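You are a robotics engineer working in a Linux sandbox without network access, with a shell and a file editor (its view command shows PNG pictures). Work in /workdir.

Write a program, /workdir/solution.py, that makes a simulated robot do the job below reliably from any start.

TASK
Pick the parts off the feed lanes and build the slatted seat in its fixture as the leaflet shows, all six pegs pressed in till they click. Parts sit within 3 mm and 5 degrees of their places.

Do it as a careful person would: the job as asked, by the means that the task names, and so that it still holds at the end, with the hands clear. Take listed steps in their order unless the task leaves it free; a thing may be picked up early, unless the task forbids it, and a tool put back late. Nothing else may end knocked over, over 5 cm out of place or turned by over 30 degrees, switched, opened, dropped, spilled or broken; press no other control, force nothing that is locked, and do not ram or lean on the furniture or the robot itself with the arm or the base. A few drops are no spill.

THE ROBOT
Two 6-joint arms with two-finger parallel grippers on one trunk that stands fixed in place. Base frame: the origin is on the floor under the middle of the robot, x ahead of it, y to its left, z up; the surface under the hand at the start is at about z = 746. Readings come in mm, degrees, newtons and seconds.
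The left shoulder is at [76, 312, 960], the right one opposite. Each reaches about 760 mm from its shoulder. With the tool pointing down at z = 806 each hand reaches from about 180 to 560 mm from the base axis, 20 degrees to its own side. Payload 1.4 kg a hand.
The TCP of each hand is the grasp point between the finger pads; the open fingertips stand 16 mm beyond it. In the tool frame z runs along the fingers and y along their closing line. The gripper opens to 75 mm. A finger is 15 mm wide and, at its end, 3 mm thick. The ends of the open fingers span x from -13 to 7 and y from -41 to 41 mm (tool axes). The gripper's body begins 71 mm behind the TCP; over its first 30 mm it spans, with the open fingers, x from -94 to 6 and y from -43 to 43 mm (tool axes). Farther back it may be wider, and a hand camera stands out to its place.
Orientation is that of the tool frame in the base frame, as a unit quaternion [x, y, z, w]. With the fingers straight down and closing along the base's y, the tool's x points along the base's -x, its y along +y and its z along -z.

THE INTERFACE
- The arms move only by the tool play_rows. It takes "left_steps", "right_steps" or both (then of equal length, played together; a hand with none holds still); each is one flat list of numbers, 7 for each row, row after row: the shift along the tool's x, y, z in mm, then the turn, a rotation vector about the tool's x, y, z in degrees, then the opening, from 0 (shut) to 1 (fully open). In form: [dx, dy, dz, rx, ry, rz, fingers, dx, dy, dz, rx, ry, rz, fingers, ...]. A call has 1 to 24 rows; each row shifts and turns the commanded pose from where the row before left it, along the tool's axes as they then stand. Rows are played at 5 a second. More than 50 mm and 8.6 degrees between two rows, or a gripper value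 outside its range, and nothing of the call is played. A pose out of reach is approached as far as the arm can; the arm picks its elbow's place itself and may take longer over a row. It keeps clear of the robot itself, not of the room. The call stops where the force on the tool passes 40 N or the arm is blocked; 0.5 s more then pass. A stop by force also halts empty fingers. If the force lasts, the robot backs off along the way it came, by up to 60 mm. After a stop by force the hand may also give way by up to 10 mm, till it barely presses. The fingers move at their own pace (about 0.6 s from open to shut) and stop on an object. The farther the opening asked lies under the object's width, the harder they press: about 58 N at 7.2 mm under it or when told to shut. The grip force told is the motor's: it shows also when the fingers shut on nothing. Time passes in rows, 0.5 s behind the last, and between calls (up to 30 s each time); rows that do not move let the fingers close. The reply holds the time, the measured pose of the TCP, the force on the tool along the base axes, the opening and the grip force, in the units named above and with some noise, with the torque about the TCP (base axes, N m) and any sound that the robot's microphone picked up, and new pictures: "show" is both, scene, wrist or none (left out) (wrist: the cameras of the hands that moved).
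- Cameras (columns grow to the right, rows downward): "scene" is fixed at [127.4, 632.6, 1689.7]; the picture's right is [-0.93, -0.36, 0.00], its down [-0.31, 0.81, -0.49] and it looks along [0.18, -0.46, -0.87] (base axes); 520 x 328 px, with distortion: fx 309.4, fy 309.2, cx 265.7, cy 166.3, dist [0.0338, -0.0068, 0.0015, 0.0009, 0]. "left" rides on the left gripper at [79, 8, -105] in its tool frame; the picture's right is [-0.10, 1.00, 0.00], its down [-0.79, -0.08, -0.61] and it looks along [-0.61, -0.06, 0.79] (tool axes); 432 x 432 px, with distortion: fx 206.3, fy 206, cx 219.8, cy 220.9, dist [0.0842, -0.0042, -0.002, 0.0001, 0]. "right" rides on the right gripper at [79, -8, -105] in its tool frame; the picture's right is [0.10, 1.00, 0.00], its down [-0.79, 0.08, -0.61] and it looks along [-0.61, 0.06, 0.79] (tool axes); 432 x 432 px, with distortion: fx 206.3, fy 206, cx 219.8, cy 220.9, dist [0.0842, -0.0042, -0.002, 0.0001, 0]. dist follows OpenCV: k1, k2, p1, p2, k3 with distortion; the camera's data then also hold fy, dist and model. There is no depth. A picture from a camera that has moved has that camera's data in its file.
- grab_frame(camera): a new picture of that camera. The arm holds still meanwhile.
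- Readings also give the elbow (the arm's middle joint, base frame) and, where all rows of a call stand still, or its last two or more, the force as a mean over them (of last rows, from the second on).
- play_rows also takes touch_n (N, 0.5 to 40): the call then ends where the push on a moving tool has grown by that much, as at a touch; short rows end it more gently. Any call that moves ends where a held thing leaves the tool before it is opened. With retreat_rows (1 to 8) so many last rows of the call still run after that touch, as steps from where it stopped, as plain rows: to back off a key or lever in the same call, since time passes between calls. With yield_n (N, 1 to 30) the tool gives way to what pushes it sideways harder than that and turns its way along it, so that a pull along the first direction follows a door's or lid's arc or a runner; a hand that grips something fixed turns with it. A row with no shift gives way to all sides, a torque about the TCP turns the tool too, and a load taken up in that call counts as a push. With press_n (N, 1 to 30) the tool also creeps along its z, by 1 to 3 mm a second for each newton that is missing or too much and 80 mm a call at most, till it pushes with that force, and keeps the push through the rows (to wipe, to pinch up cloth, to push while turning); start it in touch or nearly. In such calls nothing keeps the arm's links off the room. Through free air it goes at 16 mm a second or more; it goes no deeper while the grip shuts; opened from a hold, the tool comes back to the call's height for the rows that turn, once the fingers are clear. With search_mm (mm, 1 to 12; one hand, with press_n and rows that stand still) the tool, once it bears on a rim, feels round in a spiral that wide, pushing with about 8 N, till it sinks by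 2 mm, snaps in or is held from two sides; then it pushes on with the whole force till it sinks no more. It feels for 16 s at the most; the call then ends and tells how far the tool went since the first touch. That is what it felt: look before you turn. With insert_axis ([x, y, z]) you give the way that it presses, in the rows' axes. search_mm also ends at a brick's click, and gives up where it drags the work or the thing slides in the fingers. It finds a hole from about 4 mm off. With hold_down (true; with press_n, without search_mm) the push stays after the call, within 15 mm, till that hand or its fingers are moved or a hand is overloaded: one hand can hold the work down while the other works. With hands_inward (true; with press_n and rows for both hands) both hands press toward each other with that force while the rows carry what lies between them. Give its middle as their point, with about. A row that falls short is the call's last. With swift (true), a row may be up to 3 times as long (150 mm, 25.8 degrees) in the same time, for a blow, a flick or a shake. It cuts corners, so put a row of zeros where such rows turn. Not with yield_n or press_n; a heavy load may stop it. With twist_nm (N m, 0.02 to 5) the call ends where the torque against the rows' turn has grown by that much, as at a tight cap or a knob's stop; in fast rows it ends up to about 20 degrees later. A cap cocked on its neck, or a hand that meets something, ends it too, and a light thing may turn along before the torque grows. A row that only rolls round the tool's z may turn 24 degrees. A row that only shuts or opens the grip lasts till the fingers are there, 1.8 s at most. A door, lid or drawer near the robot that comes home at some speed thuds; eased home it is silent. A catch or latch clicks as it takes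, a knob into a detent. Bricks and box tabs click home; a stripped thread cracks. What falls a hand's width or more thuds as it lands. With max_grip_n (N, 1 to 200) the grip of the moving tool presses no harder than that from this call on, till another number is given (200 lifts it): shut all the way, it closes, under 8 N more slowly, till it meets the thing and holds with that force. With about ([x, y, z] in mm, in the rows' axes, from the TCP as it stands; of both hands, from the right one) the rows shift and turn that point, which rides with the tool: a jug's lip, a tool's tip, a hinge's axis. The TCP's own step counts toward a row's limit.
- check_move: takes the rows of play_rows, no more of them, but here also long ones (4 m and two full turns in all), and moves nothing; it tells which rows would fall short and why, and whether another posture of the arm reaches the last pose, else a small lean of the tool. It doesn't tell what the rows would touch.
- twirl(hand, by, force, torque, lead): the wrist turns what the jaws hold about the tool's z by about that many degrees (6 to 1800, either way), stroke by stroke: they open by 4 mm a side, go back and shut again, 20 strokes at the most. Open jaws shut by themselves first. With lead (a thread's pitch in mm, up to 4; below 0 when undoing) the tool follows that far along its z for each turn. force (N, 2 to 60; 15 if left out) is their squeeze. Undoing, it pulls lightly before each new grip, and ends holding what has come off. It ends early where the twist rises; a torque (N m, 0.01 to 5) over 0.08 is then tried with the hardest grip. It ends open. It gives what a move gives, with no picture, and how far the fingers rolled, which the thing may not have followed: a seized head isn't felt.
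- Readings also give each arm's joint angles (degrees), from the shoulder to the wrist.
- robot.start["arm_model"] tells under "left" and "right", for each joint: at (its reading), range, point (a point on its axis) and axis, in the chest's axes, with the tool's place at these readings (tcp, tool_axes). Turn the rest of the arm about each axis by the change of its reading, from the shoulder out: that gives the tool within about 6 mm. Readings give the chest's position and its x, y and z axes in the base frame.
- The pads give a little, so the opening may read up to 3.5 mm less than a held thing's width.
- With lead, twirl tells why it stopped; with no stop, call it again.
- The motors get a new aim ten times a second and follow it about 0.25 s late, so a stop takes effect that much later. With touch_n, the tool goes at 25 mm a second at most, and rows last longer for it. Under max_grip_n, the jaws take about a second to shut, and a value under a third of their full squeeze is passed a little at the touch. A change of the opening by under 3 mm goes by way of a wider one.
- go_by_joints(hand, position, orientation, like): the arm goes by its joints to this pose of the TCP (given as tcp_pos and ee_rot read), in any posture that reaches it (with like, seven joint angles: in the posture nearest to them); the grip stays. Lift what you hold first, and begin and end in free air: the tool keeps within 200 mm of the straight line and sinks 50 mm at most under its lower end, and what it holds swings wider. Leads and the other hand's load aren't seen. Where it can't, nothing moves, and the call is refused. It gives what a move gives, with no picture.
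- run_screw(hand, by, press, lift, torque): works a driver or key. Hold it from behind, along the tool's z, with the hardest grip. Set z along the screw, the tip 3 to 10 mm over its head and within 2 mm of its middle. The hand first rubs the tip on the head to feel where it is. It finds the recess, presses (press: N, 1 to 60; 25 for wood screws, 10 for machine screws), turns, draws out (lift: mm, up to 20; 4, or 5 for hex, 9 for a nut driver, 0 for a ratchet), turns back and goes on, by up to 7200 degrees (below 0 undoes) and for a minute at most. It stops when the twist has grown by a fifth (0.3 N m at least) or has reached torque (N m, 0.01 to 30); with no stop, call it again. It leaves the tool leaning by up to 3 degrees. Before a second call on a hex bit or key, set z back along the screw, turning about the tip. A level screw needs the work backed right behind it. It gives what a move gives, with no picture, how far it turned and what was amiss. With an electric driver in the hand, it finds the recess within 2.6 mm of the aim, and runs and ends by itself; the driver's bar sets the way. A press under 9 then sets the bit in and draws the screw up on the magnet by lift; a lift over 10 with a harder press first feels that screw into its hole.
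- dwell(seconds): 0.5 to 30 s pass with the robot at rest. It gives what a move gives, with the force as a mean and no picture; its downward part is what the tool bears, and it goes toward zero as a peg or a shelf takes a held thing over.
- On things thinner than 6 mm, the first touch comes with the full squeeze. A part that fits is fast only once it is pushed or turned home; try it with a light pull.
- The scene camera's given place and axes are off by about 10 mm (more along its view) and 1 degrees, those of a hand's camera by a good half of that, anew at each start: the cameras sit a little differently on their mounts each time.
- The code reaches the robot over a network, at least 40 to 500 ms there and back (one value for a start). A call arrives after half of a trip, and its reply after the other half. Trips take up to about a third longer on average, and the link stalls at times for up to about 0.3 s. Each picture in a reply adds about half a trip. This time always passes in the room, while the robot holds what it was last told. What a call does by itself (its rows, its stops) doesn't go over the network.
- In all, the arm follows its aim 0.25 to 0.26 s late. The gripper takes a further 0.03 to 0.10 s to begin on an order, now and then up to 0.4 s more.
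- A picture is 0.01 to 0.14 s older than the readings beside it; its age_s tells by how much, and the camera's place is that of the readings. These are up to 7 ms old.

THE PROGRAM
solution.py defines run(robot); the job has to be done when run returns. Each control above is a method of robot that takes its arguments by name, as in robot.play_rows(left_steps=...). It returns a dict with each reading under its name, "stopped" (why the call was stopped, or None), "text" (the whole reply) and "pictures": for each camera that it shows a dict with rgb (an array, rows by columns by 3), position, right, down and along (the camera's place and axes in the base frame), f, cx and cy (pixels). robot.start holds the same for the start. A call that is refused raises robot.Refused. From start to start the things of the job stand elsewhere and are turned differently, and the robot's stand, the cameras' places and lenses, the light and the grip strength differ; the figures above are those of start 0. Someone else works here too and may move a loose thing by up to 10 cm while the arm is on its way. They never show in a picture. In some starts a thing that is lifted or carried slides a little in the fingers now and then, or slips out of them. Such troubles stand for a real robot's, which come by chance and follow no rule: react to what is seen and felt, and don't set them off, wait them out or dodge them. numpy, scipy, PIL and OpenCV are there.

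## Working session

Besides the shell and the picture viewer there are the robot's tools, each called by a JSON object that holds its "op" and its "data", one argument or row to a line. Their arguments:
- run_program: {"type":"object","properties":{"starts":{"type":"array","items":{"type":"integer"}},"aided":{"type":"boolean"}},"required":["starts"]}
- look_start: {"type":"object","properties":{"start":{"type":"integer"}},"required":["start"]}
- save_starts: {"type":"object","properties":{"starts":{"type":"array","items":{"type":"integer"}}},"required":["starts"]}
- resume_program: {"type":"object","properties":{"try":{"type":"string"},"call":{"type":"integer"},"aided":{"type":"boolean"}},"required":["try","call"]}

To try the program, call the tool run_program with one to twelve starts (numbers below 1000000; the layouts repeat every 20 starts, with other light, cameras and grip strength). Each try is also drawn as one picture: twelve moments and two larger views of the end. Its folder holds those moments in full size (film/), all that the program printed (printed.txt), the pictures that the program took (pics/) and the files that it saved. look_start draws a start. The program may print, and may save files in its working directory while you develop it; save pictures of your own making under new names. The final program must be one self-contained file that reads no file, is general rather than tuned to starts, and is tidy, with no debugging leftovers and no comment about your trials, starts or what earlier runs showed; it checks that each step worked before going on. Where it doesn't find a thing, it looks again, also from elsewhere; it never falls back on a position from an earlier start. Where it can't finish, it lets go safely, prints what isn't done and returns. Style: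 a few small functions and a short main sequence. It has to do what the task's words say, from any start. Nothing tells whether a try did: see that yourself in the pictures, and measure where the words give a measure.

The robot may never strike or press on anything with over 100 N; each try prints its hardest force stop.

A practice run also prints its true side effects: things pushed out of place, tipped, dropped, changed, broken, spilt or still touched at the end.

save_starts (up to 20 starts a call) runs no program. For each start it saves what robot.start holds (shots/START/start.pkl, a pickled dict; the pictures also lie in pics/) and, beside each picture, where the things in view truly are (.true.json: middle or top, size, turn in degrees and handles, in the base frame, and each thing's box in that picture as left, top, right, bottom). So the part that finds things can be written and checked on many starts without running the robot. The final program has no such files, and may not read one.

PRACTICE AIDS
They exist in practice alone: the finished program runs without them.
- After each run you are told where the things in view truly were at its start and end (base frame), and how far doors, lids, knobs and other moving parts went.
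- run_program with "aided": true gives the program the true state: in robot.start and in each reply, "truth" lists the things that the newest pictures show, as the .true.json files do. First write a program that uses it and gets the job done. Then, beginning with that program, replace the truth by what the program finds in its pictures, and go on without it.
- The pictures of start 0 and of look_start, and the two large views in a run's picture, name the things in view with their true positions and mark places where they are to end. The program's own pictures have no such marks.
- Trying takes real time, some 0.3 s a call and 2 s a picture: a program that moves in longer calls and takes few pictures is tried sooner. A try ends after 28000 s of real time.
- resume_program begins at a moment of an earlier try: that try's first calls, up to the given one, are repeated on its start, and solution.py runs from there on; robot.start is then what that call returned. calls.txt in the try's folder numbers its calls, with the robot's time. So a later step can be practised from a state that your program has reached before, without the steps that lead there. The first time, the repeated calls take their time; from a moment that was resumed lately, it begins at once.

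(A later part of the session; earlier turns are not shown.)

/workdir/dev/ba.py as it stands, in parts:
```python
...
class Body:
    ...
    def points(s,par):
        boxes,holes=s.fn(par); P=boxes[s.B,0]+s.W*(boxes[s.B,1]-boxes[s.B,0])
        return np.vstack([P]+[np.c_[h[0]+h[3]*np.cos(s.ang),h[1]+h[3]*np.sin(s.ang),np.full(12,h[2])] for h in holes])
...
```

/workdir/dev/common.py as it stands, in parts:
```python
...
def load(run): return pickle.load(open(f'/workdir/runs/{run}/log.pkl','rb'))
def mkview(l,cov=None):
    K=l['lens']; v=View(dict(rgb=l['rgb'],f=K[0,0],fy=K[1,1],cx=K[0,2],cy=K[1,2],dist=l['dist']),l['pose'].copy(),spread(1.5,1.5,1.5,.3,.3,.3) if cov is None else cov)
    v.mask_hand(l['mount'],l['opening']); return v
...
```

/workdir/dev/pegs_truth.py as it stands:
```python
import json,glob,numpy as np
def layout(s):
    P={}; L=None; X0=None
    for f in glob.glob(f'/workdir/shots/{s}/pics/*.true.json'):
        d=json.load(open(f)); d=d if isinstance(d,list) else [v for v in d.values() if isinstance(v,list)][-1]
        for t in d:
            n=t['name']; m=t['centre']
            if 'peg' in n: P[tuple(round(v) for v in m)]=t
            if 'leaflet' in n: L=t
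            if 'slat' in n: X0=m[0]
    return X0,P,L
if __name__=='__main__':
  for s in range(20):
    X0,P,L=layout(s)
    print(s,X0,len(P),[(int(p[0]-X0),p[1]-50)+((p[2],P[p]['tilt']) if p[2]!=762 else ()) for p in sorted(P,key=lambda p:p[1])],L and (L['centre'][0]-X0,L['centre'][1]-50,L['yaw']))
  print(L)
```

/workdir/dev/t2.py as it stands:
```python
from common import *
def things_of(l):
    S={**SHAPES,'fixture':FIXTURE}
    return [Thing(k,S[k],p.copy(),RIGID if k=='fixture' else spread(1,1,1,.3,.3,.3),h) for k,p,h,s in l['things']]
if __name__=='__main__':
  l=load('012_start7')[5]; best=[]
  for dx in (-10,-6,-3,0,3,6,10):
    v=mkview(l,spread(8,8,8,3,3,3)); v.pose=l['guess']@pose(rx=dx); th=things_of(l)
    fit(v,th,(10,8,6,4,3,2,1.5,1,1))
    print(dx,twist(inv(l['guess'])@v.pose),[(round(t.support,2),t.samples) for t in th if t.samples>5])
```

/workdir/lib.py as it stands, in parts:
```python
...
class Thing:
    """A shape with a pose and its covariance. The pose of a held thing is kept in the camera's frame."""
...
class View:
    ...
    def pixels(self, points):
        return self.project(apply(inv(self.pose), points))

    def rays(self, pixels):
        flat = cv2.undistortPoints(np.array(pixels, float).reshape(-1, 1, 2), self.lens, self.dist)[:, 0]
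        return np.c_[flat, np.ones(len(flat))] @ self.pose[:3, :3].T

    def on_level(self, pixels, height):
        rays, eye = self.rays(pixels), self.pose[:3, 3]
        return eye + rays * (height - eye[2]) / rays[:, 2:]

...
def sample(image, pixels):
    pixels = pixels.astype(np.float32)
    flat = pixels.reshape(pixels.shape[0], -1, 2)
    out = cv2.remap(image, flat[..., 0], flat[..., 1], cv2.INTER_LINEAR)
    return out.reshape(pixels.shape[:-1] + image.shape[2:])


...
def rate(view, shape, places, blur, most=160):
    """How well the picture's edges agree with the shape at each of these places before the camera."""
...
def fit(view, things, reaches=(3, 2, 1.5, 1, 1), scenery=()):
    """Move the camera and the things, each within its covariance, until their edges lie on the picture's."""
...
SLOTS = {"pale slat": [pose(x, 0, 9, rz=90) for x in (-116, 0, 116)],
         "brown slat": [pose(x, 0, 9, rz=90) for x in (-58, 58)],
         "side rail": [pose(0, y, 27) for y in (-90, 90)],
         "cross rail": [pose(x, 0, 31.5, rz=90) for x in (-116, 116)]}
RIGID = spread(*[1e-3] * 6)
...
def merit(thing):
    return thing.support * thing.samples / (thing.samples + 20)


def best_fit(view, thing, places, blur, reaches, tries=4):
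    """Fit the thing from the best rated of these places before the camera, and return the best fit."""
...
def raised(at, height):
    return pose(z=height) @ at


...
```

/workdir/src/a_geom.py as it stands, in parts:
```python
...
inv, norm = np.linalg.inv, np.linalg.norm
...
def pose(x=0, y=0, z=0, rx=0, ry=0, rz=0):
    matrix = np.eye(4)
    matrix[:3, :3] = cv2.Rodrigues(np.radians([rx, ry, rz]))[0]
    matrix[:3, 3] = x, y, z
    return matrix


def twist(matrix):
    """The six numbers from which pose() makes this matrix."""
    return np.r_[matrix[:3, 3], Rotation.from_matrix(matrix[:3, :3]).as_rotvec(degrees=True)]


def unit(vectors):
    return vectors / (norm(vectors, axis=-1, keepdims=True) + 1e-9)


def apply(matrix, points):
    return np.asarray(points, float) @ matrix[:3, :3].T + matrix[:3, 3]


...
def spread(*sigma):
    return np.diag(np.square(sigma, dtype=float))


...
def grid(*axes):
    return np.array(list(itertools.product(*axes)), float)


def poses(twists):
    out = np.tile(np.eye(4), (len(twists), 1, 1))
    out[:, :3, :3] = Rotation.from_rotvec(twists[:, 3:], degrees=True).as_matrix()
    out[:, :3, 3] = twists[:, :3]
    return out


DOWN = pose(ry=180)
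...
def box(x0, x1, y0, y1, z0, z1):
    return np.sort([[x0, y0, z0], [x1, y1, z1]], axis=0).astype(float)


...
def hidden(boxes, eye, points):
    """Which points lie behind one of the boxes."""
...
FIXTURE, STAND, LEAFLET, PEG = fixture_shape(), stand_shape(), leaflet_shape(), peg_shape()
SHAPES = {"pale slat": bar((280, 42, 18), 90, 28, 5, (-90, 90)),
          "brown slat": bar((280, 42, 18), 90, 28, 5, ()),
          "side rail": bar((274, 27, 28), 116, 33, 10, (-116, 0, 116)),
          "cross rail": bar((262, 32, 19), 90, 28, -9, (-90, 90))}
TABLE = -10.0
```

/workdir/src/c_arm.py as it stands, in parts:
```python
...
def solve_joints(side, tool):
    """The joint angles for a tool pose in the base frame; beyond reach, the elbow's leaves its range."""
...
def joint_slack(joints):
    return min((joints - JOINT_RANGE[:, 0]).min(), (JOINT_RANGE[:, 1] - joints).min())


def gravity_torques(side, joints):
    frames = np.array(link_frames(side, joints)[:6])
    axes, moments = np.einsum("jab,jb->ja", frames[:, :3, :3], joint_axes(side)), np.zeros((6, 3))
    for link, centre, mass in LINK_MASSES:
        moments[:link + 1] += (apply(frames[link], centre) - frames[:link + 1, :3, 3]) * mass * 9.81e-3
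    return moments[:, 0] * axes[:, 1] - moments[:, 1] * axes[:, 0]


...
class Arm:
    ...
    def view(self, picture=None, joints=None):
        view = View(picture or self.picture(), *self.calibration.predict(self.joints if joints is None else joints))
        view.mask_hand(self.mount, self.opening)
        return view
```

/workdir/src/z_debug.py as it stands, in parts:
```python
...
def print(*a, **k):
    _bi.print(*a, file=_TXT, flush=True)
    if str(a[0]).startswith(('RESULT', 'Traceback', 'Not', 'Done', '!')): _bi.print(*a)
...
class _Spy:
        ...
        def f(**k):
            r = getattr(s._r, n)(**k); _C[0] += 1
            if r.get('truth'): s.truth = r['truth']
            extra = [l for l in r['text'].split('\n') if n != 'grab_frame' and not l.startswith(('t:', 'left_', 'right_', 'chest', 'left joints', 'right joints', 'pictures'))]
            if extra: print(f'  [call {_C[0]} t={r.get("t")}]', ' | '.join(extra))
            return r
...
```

View /workdir/v/a.png

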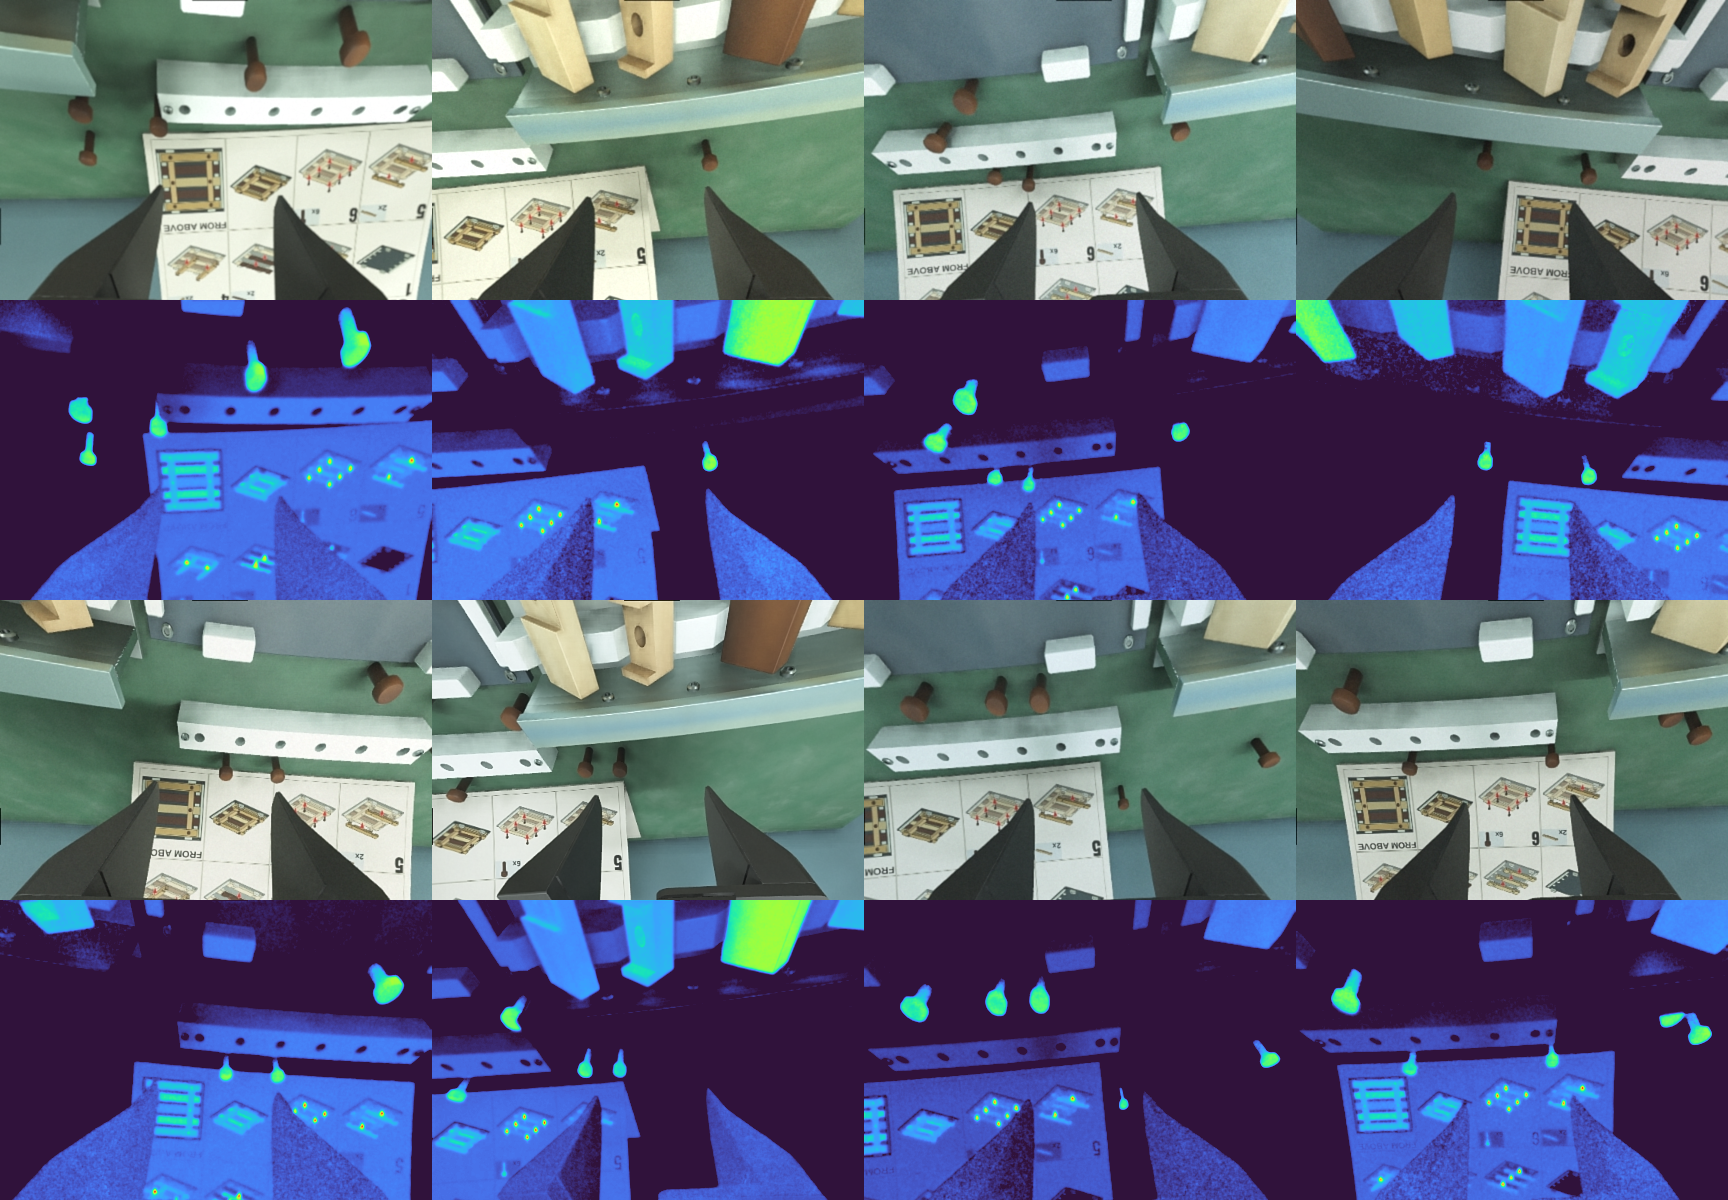

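```bash
cd /workdir; cat > dev/pegfind.py <<'EOF'
from common import *
from t2 import things_of
from pegs_truth import layout
import time
HEAD = np.array([0, 0, 40.0])
GROUND = np.array([box(-400, 800, -900, 900, -99, TABLE), box(-151, 151, -160, 160, -99, 0)])

def distances(boxes, points):
    beyond = np.maximum(boxes[:, 0] - points[:, None], points[:, None] - boxes[:, 1])
    return (norm(np.maximum(beyond, 0), axis=2) + np.minimum(beyond.max(2), 0)).min(1)

def room(points, things):
    return np.min([distances(GROUND, points), *(distances(t.shape.boxes, apply(inv(t.pose), points)) for t in things)], axis=0)

def redness(view):
    red, green = view.smooth[..., 0], view.smooth[..., 1]
    return cv2.GaussianBlur((red - green) / (red + green + 20), (0, 0), 1.5)

def covered(view, point, things):
    return any(hidden(t.shape.boxes, apply(inv(t.pose), view.pose[:3, 3]), apply(inv(t.pose), [point]))[0] for t in things)

def find_leaflet(view):
    places = poses(grid(range(240, 420, 6), range(-200, 200, 8), [TABLE], [0], [0], range(-20, 21, 4))) @ pose(ry=-63)
    found = best_fit(view, Thing("leaflet", LEAFLET, None, spread(3, 10, 10, 4, 2, 2)), inv(view.pose) @ places, 3, (6, 4, 3, 2, 1.5, 1))
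    found.pose, found.held = view.pose @ found.pose, False
    return found

def spot_pegs(view, things):
    red = redness(view) * view.clear
    pegs = []
    peaks = np.argwhere((red > 0.12) & (red == cv2.dilate(red, np.ones((9, 9)))))[:, ::-1]
    for pixel in peaks:
        ray = view.pose[:3, 3] + unit(view.rays([pixel])) * np.arange(60, 600, 2)[:, None]
        free = room(ray, things)
        lying, standing = ray[np.argmax(free < 9)], view.on_level([pixel], TABLE + HEAD[2])[0]
        if covered(view, ray[np.argmax(free < 0)] , [t for t in things if t.kind in ('brown slat', 'leaflet')]) and 0: pass
        hit = ray[np.argmax(free < 0)][None]
        on = [t.kind for t in things if distances(t.shape.boxes, apply(inv(t.pose), hit))[0] < 4]
        options = []
        if not covered(view, standing, things):
            options.append((pose(*standing) @ pose(*-HEAD) @ poses(grid(*[range(-4, 5, 2)] * 2, *[[0]] * 4)), spread(4, 4, 1.5, 2.5, 2.5, 0.01), 1))
        if 'brown slat' not in on and 'leaflet' not in on:
            options.append((np.array([pose(*lying, rz=rz) @ pose(ry=ry) @ pose(*-HEAD) for rz in range(0, 360, 12) for ry in (62, 73, 84)]), spread(3, 3, 3, 6, 6, 0.01), 0.85))
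        for places, cov, odds in options:
            places = inv(view.pose) @ places
            for k in np.argsort(-rate(view, PEG, places, 1))[:2]:
                peg = Thing("peg", PEG, places[k], cov, True)
                fit(view, [peg], (3, 2, 1.5, 1, 1), things)
                peg.pose, peg.held, peg.merit = view.pose @ peg.pose, False, merit(peg) * odds
                pegs.append(peg)
    return pegs

if __name__=='__main__':
  V=pickle.load(open('pv.pkl','rb'))
  for s in sorted({l['s'] for l in V}):
    ls=[l for l in V if l['s']==s]; vs=[mkview(l,RIGID) for l in ls]
    th=things_of(ls[-1])+[Thing('stand',STAND,np.eye(4),RIGID)]
    t=time.time(); lf=[find_leaflet(v) for v in vs]
    print(s,'leaflet',[(twist(f.pose@pose(ry=63)).round().tolist(),round(f.support,2),f.samples) for f in lf],time.time()-t)
    th.append(max(lf,key=merit))
    X0,P,_=layout(s); T=np.array([(p[0]-X0,p[1]-50,p[2]-750) for p in P])
    c=[]
    for i,v in enumerate(vs):
        for p in spot_pegs(v,th): p.i=i; c.append(p)
    kept=[]
    for p in sorted(c,key=lambda p:-p.merit):
        h=apply(p.pose,HEAD)
        if all(norm(h-apply(q.pose,HEAD))>14 for q in kept) and p.merit>.35:
            kept.append(p); m=apply(p.pose,[0,0,22.5]); d=T-m
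            ev=[round(float(sample(redness(v),v.pixels([h])[None])[0,0]),2) for v in vs if sample(v.clear,v.pixels([h])[None])[0,0]>.9 and not covered(v,h,th)]
            print('  ',p.i,round(p.merit,2),round(p.support,2),p.samples,m.round(),'tilt',np.degrees(np.arccos(p.pose[2,2])).round(),'err',d[norm(d,axis=1).argmin()].round(1),ev)
    print(time.time()-t)
EOF
cd dev; python3 pegfind.py 2>&1 | sed 's/np.float64//g'
```

```text
2 leaflet [([296.0, -58.0, -6.0, 0.0, 3.0, -1.0], (1.0), 86), ([301.0, -56.0, -10.0, 0.0, -0.0, -1.0], (1.0), 44), ([300.0, -56.0, -9.0, 1.0, -0.0, -1.0], (1.0), 74), ([301.0, -58.0, -10.0, 0.0, 0.0, -1.0], (0.97), 40)] 17.3382465839386
   2 0.79 0.96 93 [320. 287.  12.] tilt 2.0 err [-0.4 -0.7 -0. ] [0.14, 0.13]
   2 0.75 0.92 88 [170. -36.  12.] tilt 2.0 err [-0.2 -0.4 -0. ] [0.11, 0.15]
   2 0.7 0.93 61 [217. 241.  12.] tilt 0.0 err [ 1.1 -0.2 -0.2] [0.13, 0.09]
   2 0.68 0.84 85 [209. 181.  12.] tilt 2.0 err [-0.1 -0.1  0. ] [0.14, 0.11]
   2 0.56 0.78 102 [348. 305.  -9.] tilt 60.0 err [-27.8 -19.1  21.1] [0.14, -0.14]
   3 0.52 0.74 101 [348. 288.  -7.] tilt 73.0 err [-27.7  -2.1  19.5] [-0.13, 0.13]
   2 0.35 0.54 67 [233. 255.  -9.] tilt 61.0 err [-15.1 -13.9  21.3] [0.15, -0.13]
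18.467806339263916
3 leaflet [([298.0, -2.0, -6.0, 1.0, 3.0, 1.0], (0.96), 97), ([302.0, 1.0, -9.0, 1.0, 0.0, 1.0], (0.9), 73), ([299.0, 3.0, -7.0, -1.0, 3.0, -1.0], (0.94), 101), ([302.0, -0.0, -9.0, -0.0, 1.0, -0.0], (0.92), 81)] 18.50184178352356
   2 0.79 0.96 90 [236. 178.  12.] tilt 2.0 err [-0.1 -0.6 -0.3] [0.12, 0.1]
   2 0.77 0.96 80 [161.  47.  12.] tilt 2.0 err [ 0.4  0.  -0.4] [0.11, 0.12]
   0 0.76 0.94 85 [269. -78.  12.] tilt 0.0 err [ 1.4  0.3 -0. ] [0.1, 0.09, 0.09]
   2 0.74 0.93 77 [169. 135.  12.] tilt 1.0 err [ 0.3  0.  -0.5] [0.11, 0.11]
   2 0.45 0.64 99 [254. 185.  -9.] tilt 77.0 err [-17.7  -7.7  20.8] [-0.13, 0.12, -0.14]
19.43967580795288
4 leaflet [([280.0, -94.0, -5.0, -0.0, 3.0, 0.0], (1.0), 100), ([285.0, -98.0, -10.0, -1.0, -0.0, -0.0], (1.0), 68), ([285.0, -96.0, -10.0, 0.0, 0.0, 1.0], (1.0), 70), ([284.0, -96.0, -9.0, 0.0, 1.0, 1.0], (1.0), 50)] 15.275196313858032
   0 0.75 0.92 88 [168.  58.  12.] tilt 2.0 err [-0.1 -0.1  0.1] [0.12, 0.11]
   0 0.73 0.91 81 [167.  18.  13.] tilt 2.0 err [ 0.4  0.6 -0.7] [0.12, 0.09]
   0 0.65 0.82 78 [167. -55.  13.] tilt 1.0 err [ 0.1  0.2 -0.8] [0.12, 0.08]
15.849072456359863
7 leaflet [([300.0, 15.0, -8.0, 1.0, 3.0, 1.0], (0.95), 92), ([298.0, 21.0, -6.0, -1.0, 3.0, -1.0], (0.95), 102), ([302.0, 19.0, -10.0, 0.0, 0.0, 0.0], (0.94), 69)] 11.037536144256592
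   1 0.77 0.96 82 [243. 288.  12.] tilt 0.0 err [ 1.4  0.5 -0. ] [0.11, 0.11]
   1 0.76 0.92 91 [173. -58.  12.] tilt 1.0 err [-0.1 -0.7  0. ] [0.11, 0.11]
11.452508687973022
8 leaflet [([296.0, -15.0, -6.0, 1.0, 3.0, 1.0], (0.98), 94), ([300.0, -12.0, -9.0, 1.0, 0.0, 1.0], (0.96), 56), ([297.0, -10.0, -8.0, -1.0, 2.0, -1.0], (0.99), 105), ([298.0, -12.0, -8.0, -0.0, 1.0, 0.0], (0.97), 81)] 16.24384641647339
16.291707754135132
11 leaflet [([286.0, 36.0, -8.0, 1.0, 2.0, 4.0], (0.97), 75), ([288.0, 41.0, -10.0, 0.0, 0.0, 3.0], (0.97), 36), ([283.0, 41.0, -6.0, -0.0, 3.0, 3.0], (1.0), 92), ([286.0, 56.0, -10.0, 0.0, 0.0, 4.0], (0.96), 45)] 16.68290090560913
   1 0.8 0.97 92 [ 301. -236.   12.] tilt 2.0 err [-0.3  0.8  0.1] [0.12, 0.12]
   2 0.79 0.96 90 [185. -52.  12.] tilt 2.0 err [ 0.  -0.1  0.3] [0.11, 0.11]
   3 0.77 0.95 89 [245. 331.  12.] tilt 2.0 err [-0.3 -1.2  0. ] [0.12]
   2 0.71 0.89 81 [163.  19.  12.] tilt 1.0 err [ 1.  -1.  -0.4] [0.11, 0.14]
   1 0.57 0.8 100 [ 320. -233.   -2.] tilt 83.0 err [-18.7  -1.9  13.9] [-0.17, 0.11, -0.16]
   0 0.49 0.69 101 [ 328. -250.   -6.] tilt 57.0 err [-27.   15.1  18.2] [0.11, -0.16, -0.15]
   3 0.44 0.62 99 [263. 337.  -8.] tilt 77.0 err [-18.2  -7.4  20.3] [-0.16, 0.13]
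   2 0.35 0.71 28 [205. -59.  -3.] tilt 61.0 err [-20.1   6.7  15.1] [-0.06, -0.06, 0.12]
17.398557662963867
16 leaflet [([299.0, -3.0, -7.0, 1.0, 2.0, 1.0], (0.96), 81), ([303.0, 2.0, -10.0, 1.0, 0.0, 1.0], (0.96), 70), ([299.0, 3.0, -7.0, -1.0, 2.0, -1.0], (0.95), 103), ([301.0, 0.0, -9.0, -0.0, 1.0, 0.0], (0.9), 84)] 15.39796495437622
   2 0.71 0.87 91 [197. -59.  12.] tilt 5.0 err [-0.1 -0.   3.5] [0.09, 0.11]
15.598271608352661
```

```bash
cd /workdir/dev; cat > t3.py <<'EOF'
from pegfind import *
V=pickle.load(open('pv.pkl','rb'))
for l in V:
    v=mkview(l,RIGID); X0,P,_=layout(l['s']); T=np.array([(p[0]-X0,p[1]-50,p[2]-750+20) for p in P])
    th=things_of(l)+[Thing('stand',STAND,np.eye(4),RIGID)]
    g=v.rgb[400:428,150:290].mean((0,1)); 
    v.smooth=v.smooth/g*g.mean(); red=redness(v)
    vis=[h for h in T if sample(v.clear,v.pixels([h])[None])[0,0]>.9 and not covered(v,h,th)]
    if not vis: continue
    px=v.pixels(vis)[None]
    parts=[(t.kind[:2],round(float(sample(red,v.pixels(apply(t.pose,[[130,0,0]]))[None])[0,0]),2)) for t in th if t.kind in SHAPES and sample(v.clear,v.pixels(apply(t.pose,[[130,0,0]]))[None])[0,0]>.9]
    print(l['s'],l['n'],g.round(),sample(red,px)[0],sample(v.smooth,px)[0,:,1].round(),parts)
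EOF
python3 t3.py
```

```text
11 5 [65. 67. 63.] [0.12 0.13 0.14 0.13 0.11] [ 66.  88. 101.  84.  63.] []
11 6 [75. 80. 75.] [0.14 0.14 0.13] [103.  88.  90.] [('cr', 0.06), ('pa', 0.04), ('si', 0.07)]
11 11 [54. 56. 51.] [0.11 0.13 0.15] [73. 79. 93.] []
11 12 [65. 67. 61.] [0.14] [81.] [('si', 0.07), ('pa', 0.04), ('br', 0.16)]
16 5 [51. 54. 52.] [0.14 0.12 0.13 0.12] [94. 98. 88. 97.] []
16 6 [56. 60. 58.] [0.12] [110.] [('pa', 0.05), ('si', 0.09), ('cr', 0.07)]
16 11 [57. 64. 62.] [0.15 0.16 0.14 0.16 0.16] [78. 81. 69. 96. 81.] [('pa', 0.06)]
16 12 [61. 68. 66.] [0.14 0.14] [86. 69.] [('br', 0.17), ('pa', 0.06), ('si', 0.09), ('cr', 0.08)]
2 5 [43. 45. 44.] [0.11 0.14 0.11] [53. 95. 55.] [('si', 0.07)]
2 6 [42. 45. 44.] [0.14 0.13] [71. 55.] [('pa', 0.04), ('si', 0.08), ('cr', 0.07), ('br', 0.14)]
2 11 [35. 35. 33.] [0.14 0.14 0.14 0.13] [61. 62. 65. 58.] [('pa', 0.04)]
2 12 [35. 35. 33.] [0.1  0.13 0.11] [35. 50. 46.] [('pa', 0.04), ('si', 0.07), ('cr', 0.07), ('br', 0.16)]
3 5 [70. 73. 70.] [0.14 0.13 0.14] [ 85. 107. 103.] []
3 6 [69. 73. 69.] [0.13 0.12] [ 92. 102.] [('si', 0.08), ('pa', 0.04), ('cr', 0.06)]
3 11 [48. 52. 51.] [0.15 0.16 0.15 0.15 0.15 0.14] [94. 90. 84. 73. 84. 70.] [('pa', 0.05)]
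3 12 [54. 59. 57.] [0.15 0.14 0.1  0.14] [86. 72. 56. 91.] [('pa', 0.05), ('si', 0.08), ('br', 0.17), ('si', -0.05)]
4 5 [57. 58. 54.] [0.13 0.12 0.11 0.12] [104.  94.  83.  99.] [('si', 0.07)]
4 11 [45. 50. 49.] [0.16 0.16 0.13 0.14 0.14] [83. 85. 71. 70. 76.] [('pa', 0.05)]
4 12 [48. 54. 53.] [0.16] [78.] [('si', 0.08), ('pa', 0.05), ('br', 0.17)]
7 5 [67. 71. 68.] [0.13 0.11 0.13 0.13] [ 92.  92.  76. 100.] []
7 11 [49. 53. 52.] [0.15 0.12 0.14 0.14] [83. 64. 65. 72.] [('pa', 0.05)]
7 12 [57. 62. 61.] [0.15 0.12] [67. 73.] [('pa', 0.05), ('br', 0.17), ('si', 0.08)]
8 5 [51. 54. 51.] [ 0.12  0.13 -0.11  0.13  0.11] [ 57.  66. 100.  57.  53.] [('si', 0.07)]
8 6 [55. 58. 55.] [0.14 0.1  0.14 0.12] [72. 76. 77. 75.] [('pa', 0.04), ('si', 0.08), ('cr', 0.07), ('br', 0.14)]
8 11 [52. 58. 57.] [ 0.11 -0.03  0.13] [69. 84. 73.] [('pa', 0.04)]
```

```bash
cd /workdir/dev; cat > feas.py <<'EOF'
from pegfind import *
def hand_points(opening):
    points = []
    for z in (16, 13, 10, 6, 2, -2, -7, -12, -18, -25, -32, -38, -44, -52, -62):
        thick = np.interp(-z, (-16, -13, -5, 11, 29, 45, 62), (2.5, 3, 4.3, 7.1, 14.7, 21.3, 23))
        back = np.interp(-z, (-16, -2.5, 10, 26, 38, 44), (-6, -17, -25, -36, -62, -94))
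        for x, y in ((7, 0), (7, thick), (back / 2, 0), (back / 2, 0.8 * thick), (back, 0), (back, 0.5 * thick)):
            points += [(x, side * (opening / 2 + y), z) for side in (-1, 1)]
    return np.vstack([points, grid((-94, -60, -27, 6), (-44, -22, 0, 22, 44), (-62, -80, -101, -130)),
                      grid((60, 77, 94), (-23, -8, 8, 23), (-105, -122, -140))])
def peg_grasp(turn, lean): return pose(z=40, rz=turn) @ DOWN @ pose(ry=-lean) @ pose(z=-9)
SEAT=[Thing(k,SHAPES[k],p,RIGID) for k,v in SLOTS.items() for p in v]
BASE=[Thing('fixture',FIXTURE,np.eye(4),RIGID),Thing('stand',STAND,np.eye(4),RIGID)]
LF={2:(300,-57),4:(285,-96),7:(301,18),8:(299,-12),11:(286,41)}
H=hand_points(36)
def slack(side,X0,tool):
    j=solve_joints(side,pose(X0,50,750)@tool)
    return joint_slack(j-np.array([0,.03,0,.85,1.8,0])*gravity_torques(side,j))
if __name__=='__main__':
  for s in range(20):
    X0,P,_=layout(s); pegs=[Thing('peg',PEG,pose(p[0]-X0,p[1]-50,p[2]-750-22),RIGID) for p in P if p[2]>=762]
    if s==7: pegs.append(Thing('peg',PEG,pose(214,244,-10),RIGID))
    lf=Thing('leaflet',LEAFLET,pose(*LF.get(s,(300,0)),TABLE)@pose(ry=-63),RIGID)
    for p in pegs:
        res=[]
        for seat in (SEAT,[]):
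            th=BASE+seat+[lf]+[q for q in pegs if q is not p]; best=None; most=(-99,)
            for lean in sorted(range(-55,61,5),key=abs):
                for side in (-1,1):
                    for turn in range(0,360,10):
                        g=p.pose@peg_grasp(turn,lean)
                        if joint_slack(solve_joints(side,pose(X0,50,750)@g))<0: continue
                        sl=min(slack(side,X0,g),slack(side,X0,raised(g,30)))
                        if sl<2: continue
                        c=room(apply(g,H),th).min()
                        most=max(most,(round(c,1),lean,side,turn,round(sl)))
                        if c>4 and (best is None or c>best[0]): best=(round(c,1),lean,side,turn,round(sl))
                if best: break
            res.append(best or ('NO',most))
            if best: break
        if len(res)>1 or abs(res[0][1])>=35: print(s,X0,p.pose[:3,3],res)
EOF
time python3 feas.py | sed 's/np.float64//g'
```

```text
1 380.0 [268. -44. -10.] [((7.9), 45, 1, 320, 21)]
4 330.0 [343. 148. -10.] [((9.7), 45, 1, 310, 23)]
7 430.0 [244. 289. -10.] [((17.8), 35, 1, 20, 21)]
7 430.0 [268. -57. -10.] [('NO', ((-0.6), 60, 1, 310, 8)), ((8.7), 55, -1, 10, 10)]
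7 430.0 [266. 135. -10.] [((15.9), 40, 1, 10, 5)]
7 430.0 [ 246. -241.  -10.] [((24.0), 35, -1, 0, 14)]
7 430.0 [173. -59. -10.] [((16.8), 35, -1, 10, 20)]
9 430.0 [ 252. -210.  -10.] [((16.0), 40, -1, 0, 21)]
10 330.0 [194.  40. -10.] [('NO', ((2.6), 50, 1, 0, 64)), ('NO', ((2.9), 60, 1, 0, 51))]
11 430.0 [245. 330. -10.] [((24.6), 35, 1, 0, 20)]
11 430.0 [ 238. -140.   -6.] [('NO', ((0.7), 45, -1, 350, 20)), ((4.8), 55, -1, 330, 9)]
11 430.0 [185. -52. -10.] [((4.0), 35, 1, 340, 6)]
11 430.0 [ 301. -235.  -10.] [('NO', ((-1.0), 60, -1, 50, 5)), ('NO', ((-1.0), 60, -1, 50, 5))]
11 430.0 [ 228. -207.  -10.] [((17.0), 35, -1, 0, 23)]
12 430.0 [ 267. -108.  -10.] [('NO', ((-4.5), 55, -1, 10, 31)), ((14.0), 50, -1, 0, 8)]
12 430.0 [158.  89. -10.] [('NO', ((2.7), 45, 1, 0, 71)), ('NO', ((2.9), 50, 1, 0, 72))]
12 430.0 [ 248. -185.  -10.] [((19.7), 40, -1, 0, 18)]
13 380.0 [ 268. -144.  -10.] [((11.4), 35, -1, 0, 11)]
14 430.0 [250. 132. -10.] [((5.1), 35, 1, 0, 6)]
14 430.0 [245. 291. -10.] [((24.6), 35, 1, 0, 24)]
15 430.0 [193. -44. -10.] [('NO', ((3.1), 50, 1, 0, 39)), ('NO', ((3.8), 60, 1, 0, 53))]
15 430.0 [ 241. -184.  -10.] [((23.5), 35, -1, 10, 5)]
15 430.0 [253.  72. -10.] [((6.8), 40, 1, 0, 8)]
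16 330.0 [197. -59.  -6.] [('NO', ((3.6), 45, 1, 0, 61)), ((4.2), 50, -1, 0, 59)]
17 330.0 [243. -87.  -6.] [('NO', ((1.7), 45, 1, 0, 36)), ('NO', ((2.4), 55, 1, 0, 52))]
19 430.0 [194. 181. -10.] [('NO', ((1.1), 20, 1, 350, 2)), ('NO', ((1.1), 20, 1, 350, 2))]
19 430.0 [ 262. -155.  -10.] [((4.5), 50, -1, 10, 34)]
19 430.0 [ 228. -211.  -10.] [((17.0), 35, -1, 0, 24)]
real	0m30.533s
user	0m30.538s
sys	0m0.088s
```

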